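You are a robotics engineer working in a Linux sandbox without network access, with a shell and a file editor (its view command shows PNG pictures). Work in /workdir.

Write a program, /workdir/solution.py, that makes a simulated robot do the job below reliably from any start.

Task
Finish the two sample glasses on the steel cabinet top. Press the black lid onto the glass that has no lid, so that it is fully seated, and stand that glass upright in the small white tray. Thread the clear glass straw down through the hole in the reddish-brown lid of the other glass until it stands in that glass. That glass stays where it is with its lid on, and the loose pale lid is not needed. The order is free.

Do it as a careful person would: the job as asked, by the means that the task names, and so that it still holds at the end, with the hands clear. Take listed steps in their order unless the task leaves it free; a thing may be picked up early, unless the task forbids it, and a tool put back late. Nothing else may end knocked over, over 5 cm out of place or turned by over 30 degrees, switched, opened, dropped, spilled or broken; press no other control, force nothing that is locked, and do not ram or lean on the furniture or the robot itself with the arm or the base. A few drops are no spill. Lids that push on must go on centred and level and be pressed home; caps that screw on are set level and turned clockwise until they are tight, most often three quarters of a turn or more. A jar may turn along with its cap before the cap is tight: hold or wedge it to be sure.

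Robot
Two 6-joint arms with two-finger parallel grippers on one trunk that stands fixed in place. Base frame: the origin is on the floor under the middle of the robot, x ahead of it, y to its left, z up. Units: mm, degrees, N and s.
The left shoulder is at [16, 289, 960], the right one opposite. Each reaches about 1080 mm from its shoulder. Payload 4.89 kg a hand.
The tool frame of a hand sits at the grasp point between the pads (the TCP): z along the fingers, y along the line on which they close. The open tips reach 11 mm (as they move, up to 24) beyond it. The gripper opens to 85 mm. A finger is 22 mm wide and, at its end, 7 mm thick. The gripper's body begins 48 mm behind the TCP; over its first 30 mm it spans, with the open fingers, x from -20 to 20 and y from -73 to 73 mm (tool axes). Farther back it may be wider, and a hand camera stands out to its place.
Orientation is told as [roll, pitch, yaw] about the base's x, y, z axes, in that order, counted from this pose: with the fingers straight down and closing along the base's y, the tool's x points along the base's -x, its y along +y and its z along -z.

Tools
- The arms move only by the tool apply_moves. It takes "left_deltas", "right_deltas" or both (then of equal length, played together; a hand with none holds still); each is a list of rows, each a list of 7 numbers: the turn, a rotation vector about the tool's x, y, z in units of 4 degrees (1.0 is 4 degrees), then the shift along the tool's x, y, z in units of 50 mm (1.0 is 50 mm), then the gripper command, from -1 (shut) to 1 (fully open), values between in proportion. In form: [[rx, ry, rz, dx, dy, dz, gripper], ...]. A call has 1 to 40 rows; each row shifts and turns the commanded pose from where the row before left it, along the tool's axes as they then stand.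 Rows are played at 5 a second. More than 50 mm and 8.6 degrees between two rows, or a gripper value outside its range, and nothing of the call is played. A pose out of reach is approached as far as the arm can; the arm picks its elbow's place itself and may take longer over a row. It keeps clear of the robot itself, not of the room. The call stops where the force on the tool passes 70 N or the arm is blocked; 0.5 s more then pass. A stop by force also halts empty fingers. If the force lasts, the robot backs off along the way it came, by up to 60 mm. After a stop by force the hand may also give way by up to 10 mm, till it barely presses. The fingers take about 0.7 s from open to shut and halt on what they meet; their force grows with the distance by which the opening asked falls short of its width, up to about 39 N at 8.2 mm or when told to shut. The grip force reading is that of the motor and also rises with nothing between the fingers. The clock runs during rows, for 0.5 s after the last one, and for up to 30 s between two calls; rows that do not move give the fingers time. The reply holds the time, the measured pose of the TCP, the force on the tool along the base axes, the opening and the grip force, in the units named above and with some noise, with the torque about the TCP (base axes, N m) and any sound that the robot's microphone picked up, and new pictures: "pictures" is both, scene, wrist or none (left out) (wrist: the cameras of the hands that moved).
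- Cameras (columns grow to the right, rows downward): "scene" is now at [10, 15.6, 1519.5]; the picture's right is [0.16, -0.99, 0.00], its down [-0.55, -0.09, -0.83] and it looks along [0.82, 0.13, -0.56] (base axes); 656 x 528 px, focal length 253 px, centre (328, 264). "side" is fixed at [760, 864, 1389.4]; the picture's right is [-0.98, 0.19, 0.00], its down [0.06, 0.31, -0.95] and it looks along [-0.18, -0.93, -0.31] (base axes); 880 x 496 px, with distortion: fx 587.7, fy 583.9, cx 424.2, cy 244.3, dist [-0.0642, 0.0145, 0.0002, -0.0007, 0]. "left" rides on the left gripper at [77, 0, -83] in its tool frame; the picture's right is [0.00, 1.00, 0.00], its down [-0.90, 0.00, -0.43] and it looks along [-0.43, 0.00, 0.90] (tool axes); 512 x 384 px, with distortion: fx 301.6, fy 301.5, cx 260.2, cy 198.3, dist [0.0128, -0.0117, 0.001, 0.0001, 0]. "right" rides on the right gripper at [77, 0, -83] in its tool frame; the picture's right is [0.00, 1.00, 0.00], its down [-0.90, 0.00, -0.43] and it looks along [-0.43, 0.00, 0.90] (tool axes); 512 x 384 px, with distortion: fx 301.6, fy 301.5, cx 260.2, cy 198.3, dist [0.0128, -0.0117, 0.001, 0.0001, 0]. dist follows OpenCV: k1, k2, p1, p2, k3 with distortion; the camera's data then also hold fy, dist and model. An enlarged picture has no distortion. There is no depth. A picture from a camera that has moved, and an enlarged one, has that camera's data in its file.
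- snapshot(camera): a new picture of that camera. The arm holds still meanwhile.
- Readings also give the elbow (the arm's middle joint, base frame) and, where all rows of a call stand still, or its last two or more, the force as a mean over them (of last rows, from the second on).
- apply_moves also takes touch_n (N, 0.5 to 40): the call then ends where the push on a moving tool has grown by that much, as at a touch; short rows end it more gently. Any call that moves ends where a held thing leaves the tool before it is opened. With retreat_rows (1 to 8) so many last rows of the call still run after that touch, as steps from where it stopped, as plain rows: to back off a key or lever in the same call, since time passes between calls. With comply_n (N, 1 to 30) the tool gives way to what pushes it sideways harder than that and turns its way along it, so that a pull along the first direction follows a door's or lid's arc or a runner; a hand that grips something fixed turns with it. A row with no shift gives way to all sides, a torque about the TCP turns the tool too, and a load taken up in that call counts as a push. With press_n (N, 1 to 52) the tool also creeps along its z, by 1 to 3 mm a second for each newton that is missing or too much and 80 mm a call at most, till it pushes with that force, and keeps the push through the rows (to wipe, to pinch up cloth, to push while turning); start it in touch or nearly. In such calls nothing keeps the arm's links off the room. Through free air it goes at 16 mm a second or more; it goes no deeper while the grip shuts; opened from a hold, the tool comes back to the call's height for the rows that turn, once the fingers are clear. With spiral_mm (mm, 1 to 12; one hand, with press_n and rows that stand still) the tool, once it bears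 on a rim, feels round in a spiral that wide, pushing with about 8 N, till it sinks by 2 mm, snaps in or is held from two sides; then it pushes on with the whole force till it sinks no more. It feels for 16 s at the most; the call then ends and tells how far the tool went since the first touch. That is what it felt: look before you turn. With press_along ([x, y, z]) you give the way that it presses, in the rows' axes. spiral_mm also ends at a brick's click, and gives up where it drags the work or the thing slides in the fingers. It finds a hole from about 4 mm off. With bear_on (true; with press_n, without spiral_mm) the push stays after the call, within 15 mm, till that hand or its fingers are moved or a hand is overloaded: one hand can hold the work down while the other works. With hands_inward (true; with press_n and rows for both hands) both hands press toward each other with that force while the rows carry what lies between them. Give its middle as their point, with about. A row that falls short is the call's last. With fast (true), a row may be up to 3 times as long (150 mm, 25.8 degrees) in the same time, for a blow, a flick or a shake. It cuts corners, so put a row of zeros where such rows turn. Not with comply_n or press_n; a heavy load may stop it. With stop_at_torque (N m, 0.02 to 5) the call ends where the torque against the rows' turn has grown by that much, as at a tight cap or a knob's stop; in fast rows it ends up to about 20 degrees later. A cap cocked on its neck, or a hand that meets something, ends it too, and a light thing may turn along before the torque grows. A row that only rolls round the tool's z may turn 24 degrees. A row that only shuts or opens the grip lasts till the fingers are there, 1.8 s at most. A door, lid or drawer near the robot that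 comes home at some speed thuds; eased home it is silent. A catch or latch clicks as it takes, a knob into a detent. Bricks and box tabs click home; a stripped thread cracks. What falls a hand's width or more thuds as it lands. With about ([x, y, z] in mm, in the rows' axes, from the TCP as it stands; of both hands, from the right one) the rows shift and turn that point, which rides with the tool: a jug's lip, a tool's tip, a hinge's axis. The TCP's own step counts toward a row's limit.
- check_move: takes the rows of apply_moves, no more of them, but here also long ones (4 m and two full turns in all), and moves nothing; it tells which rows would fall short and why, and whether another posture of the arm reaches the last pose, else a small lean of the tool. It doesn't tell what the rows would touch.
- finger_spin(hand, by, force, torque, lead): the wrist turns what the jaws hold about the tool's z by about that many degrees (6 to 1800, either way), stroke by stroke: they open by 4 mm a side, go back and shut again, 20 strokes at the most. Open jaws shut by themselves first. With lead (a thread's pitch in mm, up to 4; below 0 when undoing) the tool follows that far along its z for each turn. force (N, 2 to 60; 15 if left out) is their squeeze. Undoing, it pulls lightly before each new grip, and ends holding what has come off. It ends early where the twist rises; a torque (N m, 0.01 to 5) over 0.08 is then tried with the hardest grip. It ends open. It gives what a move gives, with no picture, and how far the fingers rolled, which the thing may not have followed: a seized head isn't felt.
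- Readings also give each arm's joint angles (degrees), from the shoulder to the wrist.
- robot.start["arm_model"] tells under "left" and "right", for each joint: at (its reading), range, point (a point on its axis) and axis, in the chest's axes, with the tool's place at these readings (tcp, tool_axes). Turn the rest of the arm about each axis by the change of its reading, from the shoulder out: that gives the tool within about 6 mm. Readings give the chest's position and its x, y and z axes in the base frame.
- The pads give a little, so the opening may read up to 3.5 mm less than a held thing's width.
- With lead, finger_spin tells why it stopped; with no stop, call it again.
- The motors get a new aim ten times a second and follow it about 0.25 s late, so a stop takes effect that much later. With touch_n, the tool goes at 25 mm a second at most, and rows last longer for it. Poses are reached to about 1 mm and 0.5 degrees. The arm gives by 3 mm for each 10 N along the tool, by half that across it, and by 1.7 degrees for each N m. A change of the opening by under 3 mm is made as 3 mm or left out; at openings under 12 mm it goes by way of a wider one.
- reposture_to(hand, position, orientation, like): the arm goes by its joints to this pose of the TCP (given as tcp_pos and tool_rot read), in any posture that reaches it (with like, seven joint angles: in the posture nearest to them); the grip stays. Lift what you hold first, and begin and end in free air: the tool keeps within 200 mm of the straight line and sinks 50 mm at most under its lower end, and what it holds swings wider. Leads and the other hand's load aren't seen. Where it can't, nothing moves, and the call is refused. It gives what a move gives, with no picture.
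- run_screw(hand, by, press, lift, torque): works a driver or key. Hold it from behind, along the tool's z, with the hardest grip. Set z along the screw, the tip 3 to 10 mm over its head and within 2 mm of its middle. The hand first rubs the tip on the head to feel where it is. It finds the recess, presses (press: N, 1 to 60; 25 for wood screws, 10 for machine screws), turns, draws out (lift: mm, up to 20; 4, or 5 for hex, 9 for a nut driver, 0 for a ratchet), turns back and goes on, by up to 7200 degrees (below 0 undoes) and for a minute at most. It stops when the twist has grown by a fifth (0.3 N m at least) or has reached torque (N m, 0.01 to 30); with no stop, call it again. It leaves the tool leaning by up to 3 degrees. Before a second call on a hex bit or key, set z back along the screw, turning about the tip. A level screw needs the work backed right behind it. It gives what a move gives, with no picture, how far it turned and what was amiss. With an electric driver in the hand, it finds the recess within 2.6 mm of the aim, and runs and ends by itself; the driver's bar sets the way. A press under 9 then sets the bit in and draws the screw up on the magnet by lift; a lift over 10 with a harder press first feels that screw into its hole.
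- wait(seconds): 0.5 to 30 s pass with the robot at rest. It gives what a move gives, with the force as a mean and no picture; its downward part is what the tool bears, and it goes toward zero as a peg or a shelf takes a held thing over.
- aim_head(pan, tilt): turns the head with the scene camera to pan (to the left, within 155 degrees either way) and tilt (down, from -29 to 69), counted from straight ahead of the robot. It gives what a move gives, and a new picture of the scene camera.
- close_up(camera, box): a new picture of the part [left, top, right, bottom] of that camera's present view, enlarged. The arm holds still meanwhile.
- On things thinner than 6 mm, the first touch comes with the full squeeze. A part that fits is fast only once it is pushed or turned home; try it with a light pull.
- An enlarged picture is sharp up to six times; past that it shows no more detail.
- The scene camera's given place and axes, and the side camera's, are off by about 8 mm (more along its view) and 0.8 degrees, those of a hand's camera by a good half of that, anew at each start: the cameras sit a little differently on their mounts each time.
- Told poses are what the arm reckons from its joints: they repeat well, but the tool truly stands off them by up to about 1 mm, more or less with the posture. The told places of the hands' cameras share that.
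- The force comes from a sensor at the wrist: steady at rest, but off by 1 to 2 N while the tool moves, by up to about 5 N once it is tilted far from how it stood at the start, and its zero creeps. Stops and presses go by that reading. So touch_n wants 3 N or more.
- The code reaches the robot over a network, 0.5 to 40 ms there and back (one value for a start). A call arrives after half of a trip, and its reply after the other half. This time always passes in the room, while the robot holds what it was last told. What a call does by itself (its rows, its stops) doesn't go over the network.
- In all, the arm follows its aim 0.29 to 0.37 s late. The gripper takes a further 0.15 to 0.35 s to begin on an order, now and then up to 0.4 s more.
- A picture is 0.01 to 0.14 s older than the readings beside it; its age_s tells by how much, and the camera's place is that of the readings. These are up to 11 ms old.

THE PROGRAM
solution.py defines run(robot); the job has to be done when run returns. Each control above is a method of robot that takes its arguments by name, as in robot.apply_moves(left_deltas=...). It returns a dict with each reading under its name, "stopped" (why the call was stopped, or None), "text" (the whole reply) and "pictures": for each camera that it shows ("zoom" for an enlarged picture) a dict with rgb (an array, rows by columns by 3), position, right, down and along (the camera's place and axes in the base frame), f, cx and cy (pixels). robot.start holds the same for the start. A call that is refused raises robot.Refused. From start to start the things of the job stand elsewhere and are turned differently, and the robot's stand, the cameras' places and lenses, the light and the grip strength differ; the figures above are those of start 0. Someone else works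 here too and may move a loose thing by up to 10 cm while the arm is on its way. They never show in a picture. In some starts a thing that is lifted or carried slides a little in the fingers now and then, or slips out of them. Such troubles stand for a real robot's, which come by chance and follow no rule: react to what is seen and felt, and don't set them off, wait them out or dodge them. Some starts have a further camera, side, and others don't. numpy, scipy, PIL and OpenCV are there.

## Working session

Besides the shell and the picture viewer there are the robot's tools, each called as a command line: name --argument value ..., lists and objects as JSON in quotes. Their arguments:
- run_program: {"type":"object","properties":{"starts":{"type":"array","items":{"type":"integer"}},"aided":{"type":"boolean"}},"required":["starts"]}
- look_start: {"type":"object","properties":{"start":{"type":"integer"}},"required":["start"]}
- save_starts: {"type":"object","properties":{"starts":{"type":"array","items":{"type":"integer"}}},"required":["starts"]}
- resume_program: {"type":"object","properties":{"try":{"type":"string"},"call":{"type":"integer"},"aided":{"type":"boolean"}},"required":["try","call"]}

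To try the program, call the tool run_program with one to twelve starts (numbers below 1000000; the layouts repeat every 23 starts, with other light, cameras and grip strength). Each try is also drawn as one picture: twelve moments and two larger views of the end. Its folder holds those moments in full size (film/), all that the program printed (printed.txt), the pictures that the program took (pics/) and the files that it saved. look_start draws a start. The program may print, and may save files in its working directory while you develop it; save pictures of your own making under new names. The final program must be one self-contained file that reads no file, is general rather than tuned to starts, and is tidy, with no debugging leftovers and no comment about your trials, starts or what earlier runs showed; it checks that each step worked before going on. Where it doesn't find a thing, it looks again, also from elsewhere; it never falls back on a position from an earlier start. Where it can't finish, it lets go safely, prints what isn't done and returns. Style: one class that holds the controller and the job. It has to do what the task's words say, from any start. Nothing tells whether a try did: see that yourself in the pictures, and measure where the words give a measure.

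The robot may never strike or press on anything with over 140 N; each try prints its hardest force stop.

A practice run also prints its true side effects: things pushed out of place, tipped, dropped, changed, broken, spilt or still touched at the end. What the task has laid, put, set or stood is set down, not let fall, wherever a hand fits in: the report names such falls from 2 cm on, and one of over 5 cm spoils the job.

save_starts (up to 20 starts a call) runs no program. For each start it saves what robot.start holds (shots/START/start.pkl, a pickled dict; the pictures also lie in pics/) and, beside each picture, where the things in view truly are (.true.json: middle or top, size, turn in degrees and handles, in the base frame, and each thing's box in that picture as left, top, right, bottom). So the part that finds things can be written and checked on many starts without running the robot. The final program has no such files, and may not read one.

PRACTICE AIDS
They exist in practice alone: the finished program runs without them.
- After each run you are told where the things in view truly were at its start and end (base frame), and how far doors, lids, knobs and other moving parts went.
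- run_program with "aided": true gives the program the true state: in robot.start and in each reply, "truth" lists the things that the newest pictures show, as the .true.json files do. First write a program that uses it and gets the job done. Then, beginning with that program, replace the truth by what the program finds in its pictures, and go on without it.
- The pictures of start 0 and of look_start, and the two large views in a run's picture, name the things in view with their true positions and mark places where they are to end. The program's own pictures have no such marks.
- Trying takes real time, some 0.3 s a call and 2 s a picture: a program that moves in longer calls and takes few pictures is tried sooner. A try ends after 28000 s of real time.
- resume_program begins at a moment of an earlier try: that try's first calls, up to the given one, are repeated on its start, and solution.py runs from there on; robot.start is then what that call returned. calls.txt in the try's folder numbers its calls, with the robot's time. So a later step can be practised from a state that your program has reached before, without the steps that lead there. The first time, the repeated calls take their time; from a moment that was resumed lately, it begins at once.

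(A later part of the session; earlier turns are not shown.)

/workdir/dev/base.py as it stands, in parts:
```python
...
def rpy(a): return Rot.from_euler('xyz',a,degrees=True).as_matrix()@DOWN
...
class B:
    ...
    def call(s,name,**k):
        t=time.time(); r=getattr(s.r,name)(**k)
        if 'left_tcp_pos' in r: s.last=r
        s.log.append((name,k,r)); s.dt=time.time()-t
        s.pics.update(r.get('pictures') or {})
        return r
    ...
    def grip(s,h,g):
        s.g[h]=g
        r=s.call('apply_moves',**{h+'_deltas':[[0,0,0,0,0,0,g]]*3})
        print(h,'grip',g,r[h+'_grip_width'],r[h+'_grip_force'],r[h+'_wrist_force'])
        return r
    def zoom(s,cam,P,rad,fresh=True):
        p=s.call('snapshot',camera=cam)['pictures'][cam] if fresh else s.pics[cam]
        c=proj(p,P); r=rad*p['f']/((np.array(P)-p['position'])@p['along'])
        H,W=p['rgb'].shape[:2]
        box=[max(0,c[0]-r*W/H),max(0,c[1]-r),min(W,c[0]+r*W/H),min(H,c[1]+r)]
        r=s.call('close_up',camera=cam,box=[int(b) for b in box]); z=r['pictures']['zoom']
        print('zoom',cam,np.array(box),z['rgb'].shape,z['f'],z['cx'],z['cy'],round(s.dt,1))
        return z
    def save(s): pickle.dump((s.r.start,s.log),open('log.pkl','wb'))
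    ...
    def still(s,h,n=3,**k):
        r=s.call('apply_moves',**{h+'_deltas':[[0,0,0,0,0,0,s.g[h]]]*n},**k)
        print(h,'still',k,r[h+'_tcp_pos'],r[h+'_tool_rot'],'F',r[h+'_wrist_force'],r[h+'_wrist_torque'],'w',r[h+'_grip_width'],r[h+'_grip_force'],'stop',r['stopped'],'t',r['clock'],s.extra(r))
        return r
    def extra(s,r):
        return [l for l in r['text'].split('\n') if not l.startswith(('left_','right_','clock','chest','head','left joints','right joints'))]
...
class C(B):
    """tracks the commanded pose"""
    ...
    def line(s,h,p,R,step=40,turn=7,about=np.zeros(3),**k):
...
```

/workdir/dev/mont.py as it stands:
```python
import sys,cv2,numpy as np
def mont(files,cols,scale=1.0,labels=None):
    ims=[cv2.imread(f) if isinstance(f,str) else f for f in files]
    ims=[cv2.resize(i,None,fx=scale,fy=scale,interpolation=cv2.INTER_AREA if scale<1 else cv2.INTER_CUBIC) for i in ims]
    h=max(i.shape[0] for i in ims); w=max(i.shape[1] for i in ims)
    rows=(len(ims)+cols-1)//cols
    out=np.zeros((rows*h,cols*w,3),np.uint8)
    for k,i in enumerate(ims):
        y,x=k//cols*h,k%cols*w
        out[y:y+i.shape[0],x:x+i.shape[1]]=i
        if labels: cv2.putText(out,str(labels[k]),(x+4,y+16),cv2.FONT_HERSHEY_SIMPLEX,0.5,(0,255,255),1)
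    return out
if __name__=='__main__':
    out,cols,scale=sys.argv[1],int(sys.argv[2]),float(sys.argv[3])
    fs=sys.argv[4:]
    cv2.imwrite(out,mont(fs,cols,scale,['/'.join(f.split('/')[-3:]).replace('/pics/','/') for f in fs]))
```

run_program --starts '[8]' --aided true

```text
start 8: the program ran to its end; ended at 51 s after 64 calls; force stops 0; side effects: lidded glass/cap is still touched; picture: runs/018_start8/film.png
truly, at the start (base frame, mm): drinking glass middle [447.0, 127.0, 985.0], turned 84.0 degrees; white weighing tray top [595.0, 222.0, 913.0], turned 132.0 degrees; glass straw middle [682.0, -226.0, 915.0], turned -3.0 degrees; dark-lidded drinking glass middle [600.0, 50.0, 985.0], turned 148.0 degrees; dark bamboo lid middle [600.0, 50.0, 1058.0], turned 148.0 degrees; black plastic lid middle [460.0, -35.0, 927.0], turned -45.0 degrees
truly, at the end (base frame, mm): drinking glass middle [447.0, 127.0, 985.0], turned 84.0 degrees; white weighing tray top [595.0, 222.0, 913.0], turned 132.0 degrees; glass straw middle [682.0, -226.0, 915.0], turned -3.0 degrees; dark-lidded drinking glass middle [601.0, 49.0, 985.0], turned 148.0 degrees; dark bamboo lid middle [601.0, 49.0, 1058.0], turned 148.0 degrees; black plastic lid middle [460.0, -35.0, 927.0], turned -45.0 degrees; weighing tray middle [595.0, 222.0, 917.0], turned 132.0 degrees; top supply cabinet drawer middle [618.0, 89.0, 779.0], slid to 0.0 (shut 0.0, open 475.0); bamboo lid middle [976.0, 71.0, 919.0], turned -45.0 degrees; second supply cabinet drawer middle [618.0, 89.0, 635.0], slid to 0.0 (shut 0.0, open 475.0)
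truly, parts that move: top supply cabinet drawer slides from 0 (shut) to 475 (open) mm: 0 at the start, 0 to 0 on the way, 0 at the end; second supply cabinet drawer slides from 0 (shut) to 475 (open) mm: 0 at the start, 0 to 0 on the way, 0 at the end
 1078.4] [0.2, -0.1, -2.8] [0.02, 0.02, 0.0] 69.6 [] [('dark-li', [600.0, 49.0, 991.0], 0, 148.0), ('dark ba', [600.0, 49.0, 1064.0], 0, 148.0)]
9 [600.4, 49.0, 1080.6] [0.2, 0.0, -2.7] [-0.01, 0.02, -0.02] 69.6 [] [('dark-li', [601.0, 49.0, 993.0], 0, 148.0), ('dark ba', [601.0, 49.0, 1066.0], 0, 148.0)]
11 [600.3, 49.4, 1082.5] [-0.3, 0.0, -3.3] [0.0, -0.04, -0.03] 69.6 [] [('dark-li', [601.0, 49.0, 995.0], 0, 148.0), ('dark ba', [601.0, 49.0, 1068.0], 0, 148.0)]
13 [599.5, 49.0, 1084.4] [-0.4, -0.6, -3.2] [0.08, -0.07, -0.03] 69.6 [] [('dark-li', [600.0, 49.0, 997.0], 0, 148.0), ('dark ba', [600.0, 49.0, 1070.0], 0, 148.0)]
15 [599.4, 49.1, 1086.4] [-0.1, -0.5, -2.8] [0.08, -0.02, -0.02] 69.6 [] [('dark-li', [600.0, 49.0, 999.0], 0, 148.0), ('dark ba', [600.0, 49.0, 1072.0], 0, 148.0)]
zoom side [349.85 250.19 469.1  317.41] (497, 880, 3) 4020.7 551.4 -40.9 0.9
13 [599.8, 49.1, 1084.4] [-0.2, -0.5, -2.4] [0.09, -0.03, -0.02] 69.6 [] [('dark-li', [600.0, 49.0, 997.0], 0, 148.0), ('dark ba', [600.0, 49.0, 1070.0], 0, 148.0)]
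11 [599.7, 49.1, 1082.2] [-0.4, -0.2, -2.9] [0.03, -0.06, -0.01] 69.6 [] [('dark-li', [600.0, 49.0, 995.0], 0, 148.0), ('dark ba', [600.0, 49.0, 1068.0], 0, 148.0)]
9 [599.7, 49.2, 1080.7] [-0.4, -0.2, -2.7] [0.03, -0.07, 0.0] 69.6 [] [('dark-li', [600.0, 49.0, 993.0], 0, 148.0), ('dark ba', [600.0, 49.0, 1066.0], 0, 148.0)]
7 [599.7, 49.0, 1078.6] [-0.8, -0.2, -2.6] [0.03, -0.13, 0.01] 69.6 [] [('dark-li', [600.0, 49.0, 991.0], 0, 148.0), ('dark ba', [600.0, 49.0, 1064.0], 0, 148.0)]
5 [599.8, 49.1, 1076.3] [-0.8, 0.5, -2.9] [-0.06, -0.11, 0.01] 69.6 [] [('dark-li', [600.0, 49.0, 989.0], 0, 148.0), ('dark ba', [600.0, 49.0, 1062.0], 0, 148.0)]
3 [600.1, 49.1, 1074.4] [-0.2, 0.4, -2.0] [-0.05, -0.02, 0.0] 69.6 [] [('dark-li', [600.0, 49.0, 987.0], 0, 148.0), ('dark ba', [600.0, 49.0, 1060.0], 0, 148.0)]
1 [600.0, 49.1, 1072.5] [0.1, -0.2, -1.8] [0.03, -0.01, 0.0] 69.6 [] [('dark-li', [600.0, 49.0, 985.0], 0, 148.0), ('dark ba', [600.0, 49.0, 1058.0], 0, 148.0)]
-1 [600.2, 49.0, 1072.4] [0.6, -0.4, 3.4] [0.07, 0.07, 0.01] 69.6 [] [('dark-li', [601.0, 49.0, 985.0], 0, 148.0), ('dark ba', [600.0, 49.0, 1058.0], 0, 148.0)]
-3 [600.4, 49.0, 1072.3] [0.0, 0.0, 5.3] [0.09, 0.05, 0.0] 69.6 [] [('dark-li', [601.0, 49.0, 985.0], 0, 148.0), ('dark ba', [601.0, 49.0, 1058.0], 0, 148.0)]
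-5 [600.4, 48.9, 1072.3] [-0.7, 0.1, 9.2] [0.12, 0.03, -0.01] 69.6 [] [('dark-li', [601.0, 49.0, 985.0], 0, 148.0), ('dark ba', [601.0, 49.0, 1058.0], 0, 148.0)]
```

```bash
cd /workdir; d=$(ls -d runs/*|tail -1); cat $d/printed.txt
```

```text
right path [ 399.2 -250.6 1300.8] err [-0.8 -0.6  0.8] 0.28 F [0.4, 0.1, -0.4] [-0.01, 0.07, -0.02] w 85.1 stop  t 1.3
left path [ 599.7   49.3 1200.3] err [-0.3 -0.7  0.3] 0.14 F [-0.6, -0.1, -0.6] [0.0, -0.08, 0.0] w 85.1 stop  t 3.5
left path [ 600.    49.  1072.1] err [ 0.  -1.   0.1] 0.1 F [-0.3, -0.4, -0.4] [0.04, -0.04, 0.0] w 85.1 stop  t 5.5
left still {} [600.0, 49.0, 1072.3] [0.0, 0.0, 0.1] F [0.0, -0.4, -0.6] [0.05, 0.0, 0.01] w 85.1 0.1 stop None t 6.8 []
left grip -1 69.6 31.2 [-0.3, -0.6, 1.5]
left still {} [600.0, 49.1, 1072.6] [0.0, 0.0, 0.1] F [-0.1, -0.6, 1.8] [0.09, -0.02, 0.01] w 69.6 30.9 stop None t 9.8 []
zoom side [349.85 250.19 469.1  317.41] (497, 880, 3) 4020.7 551.4 -40.9 0.8
1 [600.0, 49.1, 1072.6] [-0.2, -0.5, -0.4] [0.05, -0.03, 0.01] 69.6 [] [('dark-li', [600.0, 49.0, 985.0], 0, 148.0), ('dark ba', [600.0, 49.0, 1058.0], 0, 148.0)]
3 [600.0, 49.3, 1074.4] [0.1, -0.6, -2.3] [0.08, 0.02, 0.0] 69.6 [] [('dark-li', [600.0, 49.0, 987.0], 0, 148.0), ('dark ba', [600.0, 49.0, 1060.0], 0, 148.0)]
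5 [600.3, 49.2, 1076.3] [0.1, -0.5, -2.1] [0.05, 0.0, -0.01] 69.6 [] [('dark-li', [600.0, 49.0, 989.0], 0, 148.0), ('dark ba', [600.0, 49.0, 1062.0], 0, 148.0)]
7 [600.2, 49.1, 1078.4] [0.2, -0.1, -2.8] [0.02, 0.02, 0.0] 69.6 [] [('dark-li', [600.0, 49.0, 991.0], 0, 148.0), ('dark ba', [600.0, 49.0, 1064.0], 0, 148.0)]
9 [600.4, 49.0, 1080.6] [0.2, 0.0, -2.7] [-0.01, 0.02, -0.02] 69.6 [] [('dark-li', [601.0, 49.0, 993.0], 0, 148.0), ('dark ba', [601.0, 49.0, 1066.0], 0, 148.0)]
11 [600.3, 49.4, 1082.5] [-0.3, 0.0, -3.3] [0.0, -0.04, -0.03] 69.6 [] [('dark-li', [601.0, 49.0, 995.0], 0, 148.0), ('dark ba', [601.0, 49.0, 1068.0], 0, 148.0)]
13 [599.5, 49.0, 1084.4] [-0.4, -0.6, -3.2] [0.08, -0.07, -0.03] 69.6 [] [('dark-li', [600.0, 49.0, 997.0], 0, 148.0), ('dark ba', [600.0, 49.0, 1070.0], 0, 148.0)]
15 [599.4, 49.1, 1086.4] [-0.1, -0.5, -2.8] [0.08, -0.02, -0.02] 69.6 [] [('dark-li', [600.0, 49.0, 999.0], 0, 148.0), ('dark ba', [600.0, 49.0, 1072.0], 0, 148.0)]
zoom side [349.85 250.19 469.1  317.41] (497, 880, 3) 4020.7 551.4 -40.9 0.9
13 [599.8, 49.1, 1084.4] [-0.2, -0.5, -2.4] [0.09, -0.03, -0.02] 69.6 [] [('dark-li', [600.0, 49.0, 997.0], 0, 148.0), ('dark ba', [600.0, 49.0, 1070.0], 0, 148.0)]
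11 [599.7, 49.1, 1082.2] [-0.4, -0.2, -2.9] [0.03, -0.06, -0.01] 69.6 [] [('dark-li', [600.0, 49.0, 995.0], 0, 148.0), ('dark ba', [600.0, 49.0, 1068.0], 0, 148.0)]
9 [599.7, 49.2, 1080.7] [-0.4, -0.2, -2.7] [0.03, -0.07, 0.0] 69.6 [] [('dark-li', [600.0, 49.0, 993.0], 0, 148.0), ('dark ba', [600.0, 49.0, 1066.0], 0, 148.0)]
7 [599.7, 49.0, 1078.6] [-0.8, -0.2, -2.6] [0.03, -0.13, 0.01] 69.6 [] [('dark-li', [600.0, 49.0, 991.0], 0, 148.0), ('dark ba', [600.0, 49.0, 1064.0], 0, 148.0)]
5 [599.8, 49.1, 1076.3] [-0.8, 0.5, -2.9] [-0.06, -0.11, 0.01] 69.6 [] [('dark-li', [600.0, 49.0, 989.0], 0, 148.0), ('dark ba', [600.0, 49.0, 1062.0], 0, 148.0)]
3 [600.1, 49.1, 1074.4] [-0.2, 0.4, -2.0] [-0.05, -0.02, 0.0] 69.6 [] [('dark-li', [600.0, 49.0, 987.0], 0, 148.0), ('dark ba', [600.0, 49.0, 1060.0], 0, 148.0)]
1 [600.0, 49.1, 1072.5] [0.1, -0.2, -1.8] [0.03, -0.01, 0.0] 69.6 [] [('dark-li', [600.0, 49.0, 985.0], 0, 148.0), ('dark ba', [600.0, 49.0, 1058.0], 0, 148.0)]
-1 [600.2, 49.0, 1072.4] [0.6, -0.4, 3.4] [0.07, 0.07, 0.01] 69.6 [] [('dark-li', [601.0, 49.0, 985.0], 0, 148.0), ('dark ba', [600.0, 49.0, 1058.0], 0, 148.0)]
-3 [600.4, 49.0, 1072.3] [0.0, 0.0, 5.3] [0.09, 0.05, 0.0] 69.6 [] [('dark-li', [601.0, 49.0, 985.0], 0, 148.0), ('dark ba', [601.0, 49.0, 1058.0], 0, 148.0)]
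-5 [600.4, 48.9, 1072.3] [-0.7, 0.1, 9.2] [0.12, 0.03, -0.01] 69.6 [] [('dark-li', [601.0, 49.0, 985.0], 0, 148.0), ('dark ba', [601.0, 49.0, 1058.0], 0, 148.0)]
```

```bash
cd /workdir; cat > dev/e1.py <<'EOF'
import io,contextlib
def run(robot):
    b=C(robot)
    R=rpy([0,0,0]); G=np.array([600,50,0.])
    N=('dark bamboo lid','dark-lidded drinking glass')
    RR=rpy([0,-70,45]); ax=RR[:,2]
    b.line('right',G+[0,0,1130]-130*ax,RR)
    b.line('right',G+[0,0,1020]-90*ax,RR)
    b.line('right',G+[0,0,1020]-5*ax,RR,step=15)
    b.grip('right',-1)
    b.line('left',G+[0,0,1200],R)
    b.line('left',G+[0,0,1071],R,step=20)
    b.grip('left',-1); b.still('left',3)
    b.zoom('side',G+[0,0,1060],50)
    def t():
        r=b.call('snapshot',camera='left')
        return [(t['name'][:7],t.get('centre'),t.get('tilt')) for t in r.get('truth',[]) if t['name'] in N]
    for dz in list(range(2,26,2)):
        with contextlib.redirect_stdout(io.StringIO()):
            r0=b.line('left',G+[0,0,1071+dz],R,step=1); r=b.still('left',3)
        print(dz,r['left_tcp_pos'],r['left_wrist_force'],r['left_wrist_torque'],r['left_grip_width'],r['right_tcp_pos'],r['right_wrist_force'],b.extra(r0),b.extra(r),t())
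    b.zoom('side',G+[0,0,1060],50)
    b.save()
EOF
cat dev/base.py dev/e1.py > solution.py
```

```text
(no output)
```

run_program --starts '[8]' --aided true

```text
start 8: the program ran to its end; ended at 44 s after 48 calls; force stops 0; side effects: lidded glass is still touched; lidded glass/cap is still touched; picture: runs/019_start8/film.png
truly, at the start (base frame, mm): drinking glass middle [447.0, 127.0, 985.0], turned 84.0 degrees; white weighing tray top [595.0, 222.0, 913.0], turned 132.0 degrees; glass straw middle [682.0, -226.0, 915.0], turned -3.0 degrees; dark-lidded drinking glass middle [600.0, 50.0, 985.0], turned 148.0 degrees; dark bamboo lid middle [600.0, 50.0, 1058.0], turned 148.0 degrees; black plastic lid middle [460.0, -35.0, 927.0], turned -45.0 degrees
truly, at the end (base frame, mm): drinking glass middle [447.0, 127.0, 985.0], turned 84.0 degrees; white weighing tray top [595.0, 222.0, 913.0], turned 132.0 degrees; glass straw middle [682.0, -226.0, 915.0], turned -3.0 degrees; dark-lidded drinking glass middle [601.0, 50.0, 985.0], turned 148.0 degrees; dark bamboo lid middle [601.0, 50.0, 1081.0], turned 148.0 degrees; black plastic lid middle [460.0, -35.0, 927.0], turned -45.0 degrees; weighing tray middle [595.0, 222.0, 917.0], turned 132.0 degrees; top supply cabinet drawer middle [618.0, 89.0, 779.0], slid to 0.0 (shut 0.0, open 475.0); second supply cabinet drawer middle [618.0, 89.0, 635.0], slid to 0.0 (shut 0.0, open 475.0); bamboo lid middle [976.0, 71.0, 919.0], turned -45.0 degrees
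truly, parts that move: top supply cabinet drawer slides from 0 (shut) to 475 (open) mm: 0 at the start, 0 to 0 on the way, 0 at the end; second supply cabinet drawer slides from 0 (shut) to 475 (open) mm: 0 at the start, 0 to 0 on the way, 0 at the end
, 0.05, 0.02] w 69.6 30.9 stop None t 16.2 []
zoom side [349.85 250.19 469.1  317.41] (497, 880, 3) 4020.7 551.4 -40.9 1.1
2 [599.9, 49.5, 1071.8] [0.0, 2.6, -2.0] [0.03, 0.04, 0.03] 69.6 [597.1, 46.3, 1022.2] [-0.3, -2.3, 2.1] [] [] [('dark-li', [601.0, 50.0, 985.0], 0), ('dark ba', [601.0, 50.0, 1058.0], 0)]
4 [599.8, 49.8, 1073.4] [-0.6, 1.9, -5.7] [0.02, -0.05, 0.04] 69.6 [596.9, 46.6, 1023.6] [0.1, -1.7, 6.3] [] [] [('dark-li', [600.0, 50.0, 987.0], 0), ('dark ba', [600.0, 50.0, 1060.0], 0)]
6 [600.2, 49.8, 1075.8] [-0.1, 1.6, -4.6] [0.06, 0.01, 0.0] 69.6 [597.1, 46.6, 1022.3] [0.0, -2.6, 4.5] ['heard: pop'] [] [('dark-li', [600.0, 50.0, 985.0], 0), ('dark ba', [600.0, 50.0, 1062.0], 0)]
8 [600.0, 50.1, 1077.8] [-0.5, 1.4, -5.1] [-0.01, -0.02, 0.01] 69.6 [597.1, 46.8, 1022.8] [0.1, -1.9, 5.0] [] [] [('dark-li', [600.0, 50.0, 986.0], 0), ('dark ba', [600.0, 50.0, 1064.0], 0)]
10 [599.9, 49.7, 1079.5] [-0.4, 2.0, -5.7] [0.02, 0.03, -0.01] 69.6 [597.2, 46.6, 1022.9] [0.0, -2.7, 4.6] [] [] [('dark-li', [601.0, 50.0, 986.0], 0), ('dark ba', [601.0, 50.0, 1066.0], 0)]
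12 [599.9, 49.5, 1082.9] [-0.1, -0.1, -0.9] [-0.01, 0.0, 0.0] 69.6 [597.1, 46.9, 1022.1] [0.1, -0.3, 3.2] [] [] [('dark-li', [601.0, 50.0, 985.0], 0), ('dark ba', [601.0, 50.0, 1069.0], 0)]
14 [600.1, 49.2, 1085.3] [-0.4, 0.0, -1.3] [-0.01, -0.05, 0.01] 69.6 [597.1, 46.9, 1022.1] [0.8, -0.5, 2.6] [] [] [('dark-li', [601.0, 50.0, 985.0], 0), ('dark ba', [601.0, 50.0, 1071.0], 0)]
16 [600.2, 49.4, 1087.3] [-0.4, -0.8, -1.5] [0.09, -0.04, 0.01] 69.6 [597.1, 46.9, 1022.1] [0.4, -0.9, 1.9] [] [] [('dark-li', [601.0, 50.0, 985.0], 0), ('dark ba', [601.0, 50.0, 1073.0], 0)]
18 [600.1, 49.5, 1089.2] [0.1, -0.6, -1.4] [0.05, 0.02, -0.01] 69.6 [597.1, 46.9, 1022.1] [0.4, -0.8, 1.9] [] [] [('dark-li', [601.0, 50.0, 985.0], 0), ('dark ba', [601.0, 50.0, 1075.0], 0)]
20 [600.1, 49.2, 1090.9] [-0.3, 0.1, -1.4] [-0.03, -0.04, 0.0] 69.6 [597.1, 46.9, 1022.1] [0.6, -0.7, 2.2] [] [] [('dark-li', [601.0, 50.0, 985.0], 0), ('dark ba', [601.0, 50.0, 1077.0], 0)]
22 [600.1, 49.3, 1092.8] [0.0, -0.1, -1.5] [0.0, -0.01, -0.01] 69.6 [597.1, 46.9, 1022.1] [0.5, -0.8, 2.5] [] [] [('dark-li', [601.0, 50.0, 985.0], 0), ('dark ba', [601.0, 50.0, 1079.0], 0)]
24 [600.3, 49.5, 1095.1] [0.0, 0.3, -1.3] [-0.07, -0.01, -0.01] 69.6 [597.2, 46.9, 1022.1] [0.1, -0.9, 1.7] [] [] [('dark-li', [601.0, 50.0, 985.0], 0), ('dark ba', [601.0, 50.0, 1081.0], 0)]
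zoom side [349.85 250.19 469.1  317.41] (497, 880, 3) 4020.7 551.4 -40.9 0.8
```

```bash
cd /workdir; d=$(ls -d runs/*|tail -1); cat $d/printed.txt; python dev/mont.py pics/m.png 2 1.0 $d/pics/*zoom.png
```

```text
right path [ 513.4  -36.4 1174.9] err [-0.22 -0.02  0.44] 0.24 F [-0.6, 0.1, 2.2] [-0.32, 0.11, -0.09] w 85.1 stop  t 3.2
right path [ 540.5   -9.6 1051.4] err [0.3  0.2  0.62] 0.2 F [-0.6, 0.0, 3.4] [-0.42, 0.22, -0.1] w 85.1 stop  t 4.6
right path [ 596.8   47.5 1022. ] err [0.12 0.82 0.29] 0.18 F [-0.7, 0.1, 2.1] [-0.3, 0.08, -0.11] w 85.1 stop  t 6.5
right grip -1 67.3 30.8 [-0.5, -0.1, 2.3]
left path [ 600.1   48.5 1199.8] err [ 0.1 -1.5 -0.2] 0.14 F [0.0, -0.3, -0.8] [0.04, 0.03, -0.01] w 85.1 stop  t 10.5
left path [ 600.3   49.  1071.1] err [ 0.3 -1.   0.1] 0.1 F [-0.1, 0.0, -0.1] [-0.01, 0.0, 0.01] w 85.1 stop  t 12.6
left grip -1 69.6 30.5 [0.0, 1.3, -0.1]
left still {} [599.9, 49.9, 1071.7] [0.2, 0.0, 0.1] F [-0.1, 1.5, -0.1] [0.03, 0.05, 0.02] w 69.6 30.9 stop None t 16.2 []
zoom side [349.85 250.19 469.1  317.41] (497, 880, 3) 4020.7 551.4 -40.9 1.1
2 [599.9, 49.5, 1071.8] [0.0, 2.6, -2.0] [0.03, 0.04, 0.03] 69.6 [597.1, 46.3, 1022.2] [-0.3, -2.3, 2.1] [] [] [('dark-li', [601.0, 50.0, 985.0], 0), ('dark ba', [601.0, 50.0, 1058.0], 0)]
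4 [599.8, 49.8, 1073.4] [-0.6, 1.9, -5.7] [0.02, -0.05, 0.04] 69.6 [596.9, 46.6, 1023.6] [0.1, -1.7, 6.3] [] [] [('dark-li', [600.0, 50.0, 987.0], 0), ('dark ba', [600.0, 50.0, 1060.0], 0)]
6 [600.2, 49.8, 1075.8] [-0.1, 1.6, -4.6] [0.06, 0.01, 0.0] 69.6 [597.1, 46.6, 1022.3] [0.0, -2.6, 4.5] ['heard: pop'] [] [('dark-li', [600.0, 50.0, 985.0], 0), ('dark ba', [600.0, 50.0, 1062.0], 0)]
8 [600.0, 50.1, 1077.8] [-0.5, 1.4, -5.1] [-0.01, -0.02, 0.01] 69.6 [597.1, 46.8, 1022.8] [0.1, -1.9, 5.0] [] [] [('dark-li', [600.0, 50.0, 986.0], 0), ('dark ba', [600.0, 50.0, 1064.0], 0)]
10 [599.9, 49.7, 1079.5] [-0.4, 2.0, -5.7] [0.02, 0.03, -0.01] 69.6 [597.2, 46.6, 1022.9] [0.0, -2.7, 4.6] [] [] [('dark-li', [601.0, 50.0, 986.0], 0), ('dark ba', [601.0, 50.0, 1066.0], 0)]
12 [599.9, 49.5, 1082.9] [-0.1, -0.1, -0.9] [-0.01, 0.0, 0.0] 69.6 [597.1, 46.9, 1022.1] [0.1, -0.3, 3.2] [] [] [('dark-li', [601.0, 50.0, 985.0], 0), ('dark ba', [601.0, 50.0, 1069.0], 0)]
14 [600.1, 49.2, 1085.3] [-0.4, 0.0, -1.3] [-0.01, -0.05, 0.01] 69.6 [597.1, 46.9, 1022.1] [0.8, -0.5, 2.6] [] [] [('dark-li', [601.0, 50.0, 985.0], 0), ('dark ba', [601.0, 50.0, 1071.0], 0)]
16 [600.2, 49.4, 1087.3] [-0.4, -0.8, -1.5] [0.09, -0.04, 0.01] 69.6 [597.1, 46.9, 1022.1] [0.4, -0.9, 1.9] [] [] [('dark-li', [601.0, 50.0, 985.0], 0), ('dark ba', [601.0, 50.0, 1073.0], 0)]
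18 [600.1, 49.5, 1089.2] [0.1, -0.6, -1.4] [0.05, 0.02, -0.01] 69.6 [597.1, 46.9, 1022.1] [0.4, -0.8, 1.9] [] [] [('dark-li', [601.0, 50.0, 985.0], 0), ('dark ba', [601.0, 50.0, 1075.0], 0)]
20 [600.1, 49.2, 1090.9] [-0.3, 0.1, -1.4] [-0.03, -0.04, 0.0] 69.6 [597.1, 46.9, 1022.1] [0.6, -0.7, 2.2] [] [] [('dark-li', [601.0, 50.0, 985.0], 0), ('dark ba', [601.0, 50.0, 1077.0], 0)]
22 [600.1, 49.3, 1092.8] [0.0, -0.1, -1.5] [0.0, -0.01, -0.01] 69.6 [597.1, 46.9, 1022.1] [0.5, -0.8, 2.5] [] [] [('dark-li', [601.0, 50.0, 985.0], 0), ('dark ba', [601.0, 50.0, 1079.0], 0)]
24 [600.3, 49.5, 1095.1] [0.0, 0.3, -1.3] [-0.07, -0.01, -0.01] 69.6 [597.2, 46.9, 1022.1] [0.1, -0.9, 1.7] [] [] [('dark-li', [601.0, 50.0, 985.0], 0), ('dark ba', [601.0, 50.0, 1081.0], 0)]
zoom side [349.85 250.19 469.1  317.41] (497, 880, 3) 4020.7 551.4 -40.9 0.8
```

View /workdir/pics/m.png

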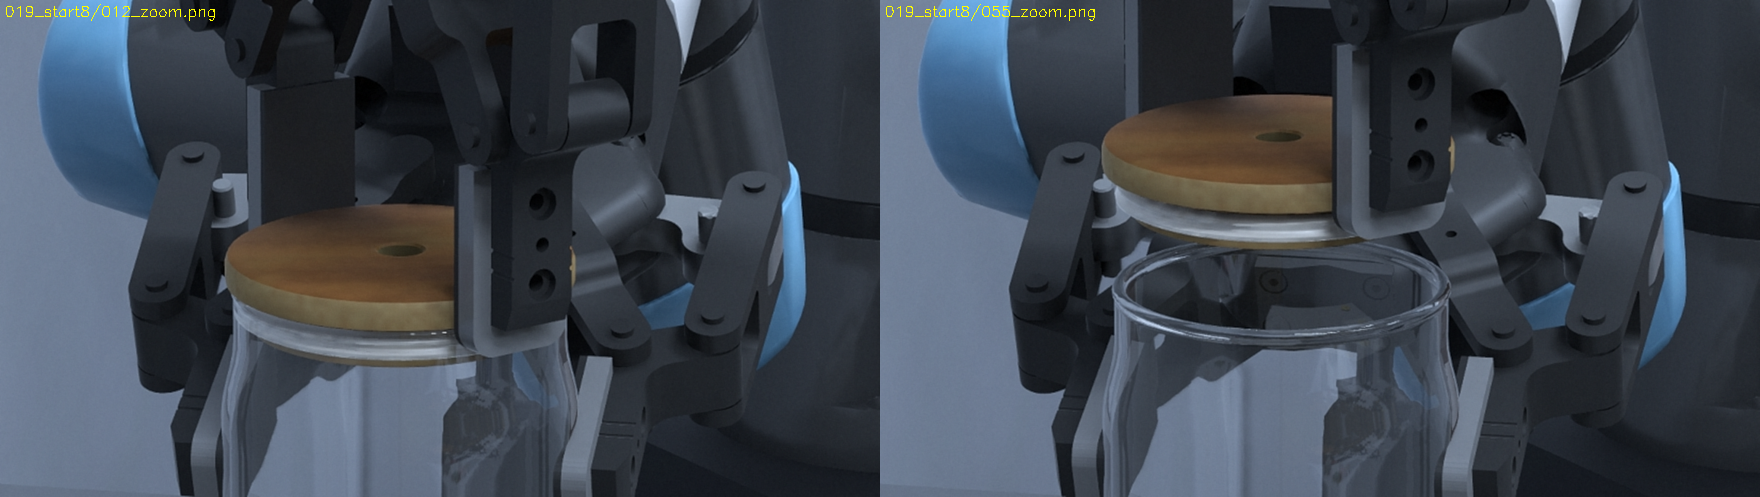

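```bash
cd /workdir; tail -5 runs/019_start8/calls.txt; cat > dev/e1.py <<'EOF'
import io,contextlib
def run(robot):
    b=C(robot); b.g={'left':-1,'right':-1}
    R=rpy([0,0,0]); G=np.array([600,50,0.])
    b.cmd['left']=(G+[0,0,1095],R)
    N=('dark bamboo lid','dark-lidded drinking glass')
    def t():
        r=b.call('snapshot',camera='left')
        return [(t['name'][:7],t.get('centre'),t.get('tilt')) for t in r.get('truth',[]) if t['name'] in N]
    for dz in list(range(12,-14,-2)):
        with contextlib.redirect_stdout(io.StringIO()):
            r0=b.line('left',G+[0,0.6,1071+dz],R,step=1); r=b.still('left',3)
        print(dz,r['left_tcp_pos'],r['left_tool_rot'],r['left_wrist_force'],r['left_wrist_torque'],r['right_tcp_pos'],r['right_wrist_force'],b.extra(r0),b.extra(r),t())
    b.zoom('side',G+[0,0,1060],50)
    b.save()
EOF
cat dev/base.py dev/e1.py > solution.py
```

```text
44 42.6 s apply_moves
45 43.9 s apply_moves
46 43.9 s snapshot
47 43.9 s snapshot
48 44.0 s close_up
```

resume_program --try "runs/019_start8" --call 46 --aided true

```text
start 8: the program ran to its end; ended at 76 s after 41 calls; force stops 0; side effects: lidded glass/cap came off; lidded glass is still touched; lidded glass/cap is still touched; picture: runs/020_start8/film.png
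truly, at the start (base frame, mm): drinking glass middle [447.0, 127.0, 985.0], turned 84.0 degrees; white weighing tray top [595.0, 222.0, 913.0], turned 132.0 degrees; glass straw middle [682.0, -226.0, 915.0], turned -3.0 degrees; dark-lidded drinking glass middle [600.0, 50.0, 985.0], turned 148.0 degrees; dark bamboo lid middle [600.0, 50.0, 1058.0], turned 148.0 degrees; black plastic lid middle [460.0, -35.0, 927.0], turned -45.0 degrees
truly, at the end (base frame, mm): drinking glass middle [447.0, 127.0, 985.0], turned 84.0 degrees; white weighing tray top [595.0, 222.0, 913.0], turned 132.0 degrees; glass straw middle [682.0, -226.0, 915.0], turned -3.0 degrees; dark-lidded drinking glass middle [600.0, 50.0, 985.0], turned 148.0 degrees; dark bamboo lid middle [600.0, 49.0, 1065.0], turned 147.0 degrees; black plastic lid middle [460.0, -35.0, 927.0], turned -45.0 degrees; weighing tray middle [595.0, 222.0, 917.0], turned 132.0 degrees; top supply cabinet drawer middle [618.0, 89.0, 779.0], slid to 0.0 (shut 0.0, open 475.0); second supply cabinet drawer middle [618.0, 89.0, 635.0], slid to 0.0 (shut 0.0, open 475.0); bamboo lid middle [976.0, 71.0, 919.0], turned -45.0 degrees
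truly, parts that move: top supply cabinet drawer slides from 0 (shut) to 475 (open) mm: 0 at the start, 0 to 0 on the way, 0 at the end; second supply cabinet drawer slides from 0 (shut) to 475 (open) mm: 0 at the start, 0 to 0 on the way, 0 at the end
 49.5, 1081.7] [0.2, 0.0, 0.1] [0.4, -0.4, -0.4] [0.03, 0.04, 0.02] [597.2, 46.9, 1022.1] [0.5, -0.7, 2.4] [] [] [('dark-li', [601.0, 50.0, 985.0], 0), ('dark ba', [601.0, 50.0, 1068.0], 0)]
8 [600.2, 49.6, 1080.3] [0.1, 0.0, 0.1] [-0.3, -0.3, 1.4] [0.03, -0.07, 0.03] [597.2, 46.9, 1022.1] [0.2, -1.4, 3.5] [] [] [('dark-li', [601.0, 50.0, 985.0], 0), ('dark ba', [600.0, 50.0, 1067.0], 0)]
6 [600.2, 49.4, 1080.3] [0.0, -0.1, 0.1] [-0.4, -1.0, 7.1] [0.02, 0.04, 0.11] [597.1, 46.8, 1022.1] [0.9, -1.1, 2.7] [] [] [('dark-li', [601.0, 50.0, 985.0], 0), ('dark ba', [600.0, 49.0, 1067.0], 0)]
4 [600.1, 49.3, 1080.3] [0.0, -0.2, 0.1] [-0.7, 0.0, 10.4] [0.01, -0.12, -0.01] [597.1, 46.8, 1022.2] [1.6, -1.0, 0.8] [] [] [('dark-li', [600.0, 50.0, 985.0], 0), ('dark ba', [600.0, 49.0, 1067.0], 0)]
2 [600.1, 49.3, 1080.2] [-0.2, -0.3, 0.1] [-0.5, 0.5, 14.4] [-0.04, -0.08, 0.09] [597.0, 46.8, 1022.2] [1.4, -1.8, 1.5] [] [] [('dark-li', [600.0, 50.0, 985.0], 0), ('dark ba', [600.0, 49.0, 1066.0], 0)]
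0 [600.2, 49.2, 1080.1] [-0.2, -0.4, 0.1] [-1.2, 0.7, 17.1] [-0.09, 0.0, 0.0] [597.0, 46.8, 1022.2] [0.2, -2.1, 2.7] [] [] [('dark-li', [600.0, 50.0, 985.0], 0), ('dark ba', [601.0, 49.0, 1066.0], 0)]
-2 [600.2, 49.9, 1076.0] [-0.1, -0.3, 0.2] [-1.5, 2.7, 14.3] [-0.02, -0.14, 0.03] [597.0, 46.7, 1022.2] [1.2, -2.4, 1.6] [] [] [('dark-li', [600.0, 50.0, 985.0], 0), ('dark ba', [601.0, 50.0, 1066.0], 6)]
-4 [600.0, 50.1, 1073.6] [0.0, -0.3, 0.2] [0.1, 4.5, 11.9] [-0.13, -0.06, 0.03] [596.9, 46.4, 1022.2] [1.0, -3.5, 2.2] [] [] [('dark-li', [600.0, 50.0, 985.0], 0), ('dark ba', [600.0, 50.0, 1065.0], 9)]
-6 [600.2, 50.2, 1071.5] [0.0, -0.4, 0.2] [1.1, 3.7, 12.1] [-0.09, 0.03, -0.01] [596.9, 46.4, 1022.2] [0.9, -3.0, 1.9] [] [] [('dark-li', [600.0, 50.0, 985.0], 0), ('dark ba', [600.0, 49.0, 1065.0], 12)]
-8 [600.3, 50.2, 1071.3] [0.3, -0.4, 0.1] [-1.2, 3.6, 15.4] [0.08, 0.01, -0.03] [597.0, 46.5, 1022.2] [2.0, -2.6, 0.0] [] [] [('dark-li', [600.0, 50.0, 985.0], 0), ('dark ba', [600.0, 49.0, 1065.0], 12)]
-10 [600.2, 50.2, 1070.0] [0.3, -0.5, 0.2] [0.9, 2.3, 17.3] [0.19, -0.01, 0.04] [596.9, 46.4, 1022.2] [1.7, -3.5, 0.9] [] [] [('dark-li', [600.0, 50.0, 985.0], 0), ('dark ba', [600.0, 49.0, 1065.0], 12)]
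-12 [600.2, 49.8, 1068.8] [0.3, -0.5, 0.2] [1.8, 2.4, 17.3] [0.2, 0.12, 0.07] [596.6, 46.2, 1021.9] [0.7, -3.9, 2.2] [] [] [('dark-li', [600.0, 50.0, 985.0], 0), ('dark ba', [600.0, 49.0, 1065.0], 12)]
zoom side [349.85 250.19 469.1  317.41] (497, 880, 3) 4020.7 551.4 -40.9 0.8
```

```bash
cd /workdir; d=$(ls -d runs/*|tail -1); cat $d/printed.txt
```

```text
12 [599.9, 49.5, 1083.6] [0.2, 0.0, 0.1] [-0.3, 0.0, -0.6] [-0.03, -0.03, 0.01] [597.2, 46.9, 1022.1] [0.3, -0.7, 2.8] [] [] [('dark-li', [601.0, 50.0, 985.0], 0), ('dark ba', [601.0, 50.0, 1070.0], 0)]
10 [600.2, 49.5, 1081.7] [0.2, 0.0, 0.1] [0.4, -0.4, -0.4] [0.03, 0.04, 0.02] [597.2, 46.9, 1022.1] [0.5, -0.7, 2.4] [] [] [('dark-li', [601.0, 50.0, 985.0], 0), ('dark ba', [601.0, 50.0, 1068.0], 0)]
8 [600.2, 49.6, 1080.3] [0.1, 0.0, 0.1] [-0.3, -0.3, 1.4] [0.03, -0.07, 0.03] [597.2, 46.9, 1022.1] [0.2, -1.4, 3.5] [] [] [('dark-li', [601.0, 50.0, 985.0], 0), ('dark ba', [600.0, 50.0, 1067.0], 0)]
6 [600.2, 49.4, 1080.3] [0.0, -0.1, 0.1] [-0.4, -1.0, 7.1] [0.02, 0.04, 0.11] [597.1, 46.8, 1022.1] [0.9, -1.1, 2.7] [] [] [('dark-li', [601.0, 50.0, 985.0], 0), ('dark ba', [600.0, 49.0, 1067.0], 0)]
4 [600.1, 49.3, 1080.3] [0.0, -0.2, 0.1] [-0.7, 0.0, 10.4] [0.01, -0.12, -0.01] [597.1, 46.8, 1022.2] [1.6, -1.0, 0.8] [] [] [('dark-li', [600.0, 50.0, 985.0], 0), ('dark ba', [600.0, 49.0, 1067.0], 0)]
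2 [600.1, 49.3, 1080.2] [-0.2, -0.3, 0.1] [-0.5, 0.5, 14.4] [-0.04, -0.08, 0.09] [597.0, 46.8, 1022.2] [1.4, -1.8, 1.5] [] [] [('dark-li', [600.0, 50.0, 985.0], 0), ('dark ba', [600.0, 49.0, 1066.0], 0)]
0 [600.2, 49.2, 1080.1] [-0.2, -0.4, 0.1] [-1.2, 0.7, 17.1] [-0.09, 0.0, 0.0] [597.0, 46.8, 1022.2] [0.2, -2.1, 2.7] [] [] [('dark-li', [600.0, 50.0, 985.0], 0), ('dark ba', [601.0, 49.0, 1066.0], 0)]
-2 [600.2, 49.9, 1076.0] [-0.1, -0.3, 0.2] [-1.5, 2.7, 14.3] [-0.02, -0.14, 0.03] [597.0, 46.7, 1022.2] [1.2, -2.4, 1.6] [] [] [('dark-li', [600.0, 50.0, 985.0], 0), ('dark ba', [601.0, 50.0, 1066.0], 6)]
-4 [600.0, 50.1, 1073.6] [0.0, -0.3, 0.2] [0.1, 4.5, 11.9] [-0.13, -0.06, 0.03] [596.9, 46.4, 1022.2] [1.0, -3.5, 2.2] [] [] [('dark-li', [600.0, 50.0, 985.0], 0), ('dark ba', [600.0, 50.0, 1065.0], 9)]
-6 [600.2, 50.2, 1071.5] [0.0, -0.4, 0.2] [1.1, 3.7, 12.1] [-0.09, 0.03, -0.01] [596.9, 46.4, 1022.2] [0.9, -3.0, 1.9] [] [] [('dark-li', [600.0, 50.0, 985.0], 0), ('dark ba', [600.0, 49.0, 1065.0], 12)]
-8 [600.3, 50.2, 1071.3] [0.3, -0.4, 0.1] [-1.2, 3.6, 15.4] [0.08, 0.01, -0.03] [597.0, 46.5, 1022.2] [2.0, -2.6, 0.0] [] [] [('dark-li', [600.0, 50.0, 985.0], 0), ('dark ba', [600.0, 49.0, 1065.0], 12)]
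-10 [600.2, 50.2, 1070.0] [0.3, -0.5, 0.2] [0.9, 2.3, 17.3] [0.19, -0.01, 0.04] [596.9, 46.4, 1022.2] [1.7, -3.5, 0.9] [] [] [('dark-li', [600.0, 50.0, 985.0], 0), ('dark ba', [600.0, 49.0, 1065.0], 12)]
-12 [600.2, 49.8, 1068.8] [0.3, -0.5, 0.2] [1.8, 2.4, 17.3] [0.2, 0.12, 0.07] [596.6, 46.2, 1021.9] [0.7, -3.9, 2.2] [] [] [('dark-li', [600.0, 50.0, 985.0], 0), ('dark ba', [600.0, 49.0, 1065.0], 12)]
zoom side [349.85 250.19 469.1  317.41] (497, 880, 3) 4020.7 551.4 -40.9 0.8
```

```bash
cd /workdir; cat runs/019_start8/calls.txt | head -26; cat > dev/e1.py <<'EOF'
import io,contextlib
def run(robot):
    b=C(robot); b.g={'left':-1,'right':-1}
    R=rpy([0,0,0]); G=np.array([600,50,0.])
    b.cmd['left']=(G+[0,0,1079],R)
    N=('dark bamboo lid','dark-lidded drinking glass')
    def t():
        r=b.call('snapshot',camera='left')
        return [(t['name'][:7],t.get('centre'),t.get('tilt')) for t in r.get('truth',[]) if t['name'] in N]
    print(t())
    b.grip('right',1); b.still('left',3); print(t())
    b.zoom('side',G+[0,0,1060],40)
    b.grip('left',1); b.still('left',10); print(t())
    b.zoom('side',G+[0,0,1060],40)
    b.line('left',G+[0,0,1110],R); b.grip('left',-0.3)
    b.line('left',G+[0,0,1096],R)
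    for dz in list(range(0,-20,-1)):
        with contextlib.redirect_stdout(io.StringIO()):
            r0=b.line('left',G+[0,0,1096+dz],R,step=1); r=b.still('left',3)
        print(dz,r['left_tcp_pos'],r['left_wrist_force'],b.extra(r0),b.extra(r),t())
    b.save()
EOF
cat dev/base.py dev/e1.py > solution.py
```

```text
1 3.2 s apply_moves
2 4.6 s apply_moves
3 6.5 s apply_moves
4 8.3 s apply_moves
5 10.5 s apply_moves
6 12.6 s apply_moves
7 15.0 s apply_moves
8 16.2 s apply_moves
9 16.2 s snapshot
10 16.3 s close_up
11 17.4 s apply_moves
12 18.6 s apply_moves
13 18.6 s snapshot
14 19.6 s apply_moves
15 20.9 s apply_moves
16 20.9 s snapshot
17 21.9 s apply_moves
18 23.2 s apply_moves
19 23.2 s snapshot
20 24.2 s apply_moves
21 25.5 s apply_moves
22 25.5 s snapshot
23 26.5 s apply_moves
24 27.8 s apply_moves
25 27.8 s snapshot
26 28.8 s apply_moves
```

resume_program --try "runs/019_start8" --call 22 --aided true

```text
start 8: the program ran to its end; ended at 80 s after 74 calls; force stops 0; side effects: lidded glass/cap is still touched; picture: runs/021_start8/film.png
truly, at the start (base frame, mm): drinking glass middle [447.0, 127.0, 985.0], turned 84.0 degrees; white weighing tray top [595.0, 222.0, 913.0], turned 132.0 degrees; glass straw middle [682.0, -226.0, 915.0], turned -3.0 degrees; dark-lidded drinking glass middle [600.0, 50.0, 985.0], turned 148.0 degrees; dark bamboo lid middle [600.0, 50.0, 1058.0], turned 148.0 degrees; black plastic lid middle [460.0, -35.0, 927.0], turned -45.0 degrees
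truly, at the end (base frame, mm): drinking glass middle [447.0, 127.0, 985.0], turned 84.0 degrees; white weighing tray top [595.0, 222.0, 913.0], turned 132.0 degrees; glass straw middle [682.0, -226.0, 915.0], turned -3.0 degrees; dark-lidded drinking glass middle [601.0, 54.0, 985.0], turned 148.0 degrees; dark bamboo lid middle [601.0, 54.0, 1058.0], turned 147.0 degrees; black plastic lid middle [460.0, -35.0, 927.0], turned -45.0 degrees; weighing tray middle [595.0, 222.0, 917.0], turned 132.0 degrees; top supply cabinet drawer middle [618.0, 89.0, 779.0], slid to 0.0 (shut 0.0, open 475.0); second supply cabinet drawer middle [618.0, 89.0, 635.0], slid to 0.0 (shut 0.0, open 475.0); bamboo lid middle [976.0, 71.0, 919.0], turned -45.0 degrees
truly, parts that move: top supply cabinet drawer slides from 0 (shut) to 475 (open) mm: 0 at the start, 0 to 0 on the way, 0 at the end; second supply cabinet drawer slides from 0 (shut) to 475 (open) mm: 0 at the start, 0 to 0 on the way, 0 at the end
1, 0.3] [] [] [('dark-li', [601.0, 55.0, 985.0], 0), ('dark ba', [601.0, 55.0, 1063.0], 0)]
-1 [599.8, 49.5, 1095.3] [0.4, 0.3, -0.1] [] [] [('dark-li', [601.0, 55.0, 985.0], 0), ('dark ba', [601.0, 55.0, 1063.0], 0)]
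-2 [600.2, 49.5, 1094.3] [0.3, 0.2, 0.2] [] [] [('dark-li', [601.0, 55.0, 985.0], 0), ('dark ba', [601.0, 55.0, 1063.0], 0)]
-3 [600.1, 49.5, 1093.9] [0.4, 0.0, 2.1] [] [] [('dark-li', [601.0, 55.0, 985.0], 0), ('dark ba', [601.0, 55.0, 1063.0], 0)]
-4 [599.8, 49.5, 1093.4] [0.4, 0.0, 3.7] [] [] [('dark-li', [601.0, 55.0, 985.0], 0), ('dark ba', [601.0, 55.0, 1063.0], 0)]
-5 [599.8, 49.6, 1092.7] [0.4, 0.3, 3.9] [] [] [('dark-li', [601.0, 55.0, 985.0], 0), ('dark ba', [601.0, 55.0, 1062.0], 0)]
-6 [599.9, 49.6, 1092.1] [0.6, 0.0, 4.2] [] [] [('dark-li', [601.0, 55.0, 985.0], 0), ('dark ba', [601.0, 55.0, 1061.0], 0)]
-7 [599.9, 49.6, 1090.4] [0.6, 0.1, 3.8] [] [] [('dark-li', [601.0, 55.0, 985.0], 0), ('dark ba', [601.0, 55.0, 1060.0], 0)]
-8 [599.9, 49.6, 1089.9] [0.9, 0.0, 4.1] [] [] [('dark-li', [601.0, 55.0, 985.0], 0), ('dark ba', [601.0, 55.0, 1059.0], 0)]
-9 [599.8, 49.6, 1089.8] [0.9, 0.0, 7.4] [] [] [('dark-li', [601.0, 55.0, 985.0], 0), ('dark ba', [601.0, 55.0, 1059.0], 0)]
-10 [599.8, 49.5, 1089.8] [0.6, 0.1, 9.4] [] [] [('dark-li', [601.0, 55.0, 985.0], 0), ('dark ba', [601.0, 55.0, 1059.0], 0)]
-11 [599.8, 49.5, 1089.8] [0.4, 0.1, 9.2] [] [] [('dark-li', [601.0, 55.0, 985.0], 0), ('dark ba', [601.0, 55.0, 1059.0], 0)]
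-12 [599.7, 49.6, 1089.8] [0.3, 0.1, 11.4] [] [] [('dark-li', [601.0, 55.0, 985.0], 0), ('dark ba', [601.0, 55.0, 1059.0], 0)]
-13 [599.7, 49.6, 1089.7] [0.4, 0.4, 13.3] [] [] [('dark-li', [601.0, 55.0, 985.0], 0), ('dark ba', [601.0, 55.0, 1059.0], 0)]
-14 [599.7, 49.6, 1089.6] [0.3, 0.4, 15.5] [] [] [('dark-li', [601.0, 55.0, 985.0], 0), ('dark ba', [601.0, 55.0, 1059.0], 0)]
-15 [599.7, 49.6, 1089.6] [0.0, 0.6, 17.4] [] [] [('dark-li', [601.0, 55.0, 985.0], 0), ('dark ba', [601.0, 55.0, 1059.0], 0)]
-16 [599.9, 50.0, 1090.1] [-0.4, 2.4, 20.4] [] [] [('dark-li', [601.0, 54.0, 985.0], 0), ('dark ba', [601.0, 53.0, 1059.0], 0)]
-17 [599.9, 49.7, 1088.7] [0.0, 0.4, 20.2] ['heard: snap'] [] [('dark-li', [601.0, 54.0, 985.0], 0), ('dark ba', [601.0, 54.0, 1058.0], 0)]
-18 [599.9, 49.7, 1088.7] [0.0, 0.3, 20.0] [] [] [('dark-li', [601.0, 54.0, 985.0], 0), ('dark ba', [601.0, 54.0, 1058.0], 0)]
-19 [599.9, 49.7, 1088.7] [0.0, 0.5, 22.4] [] [] [('dark-li', [601.0, 54.0, 985.0], 0), ('dark ba', [601.0, 54.0, 1058.0], 0)]
```

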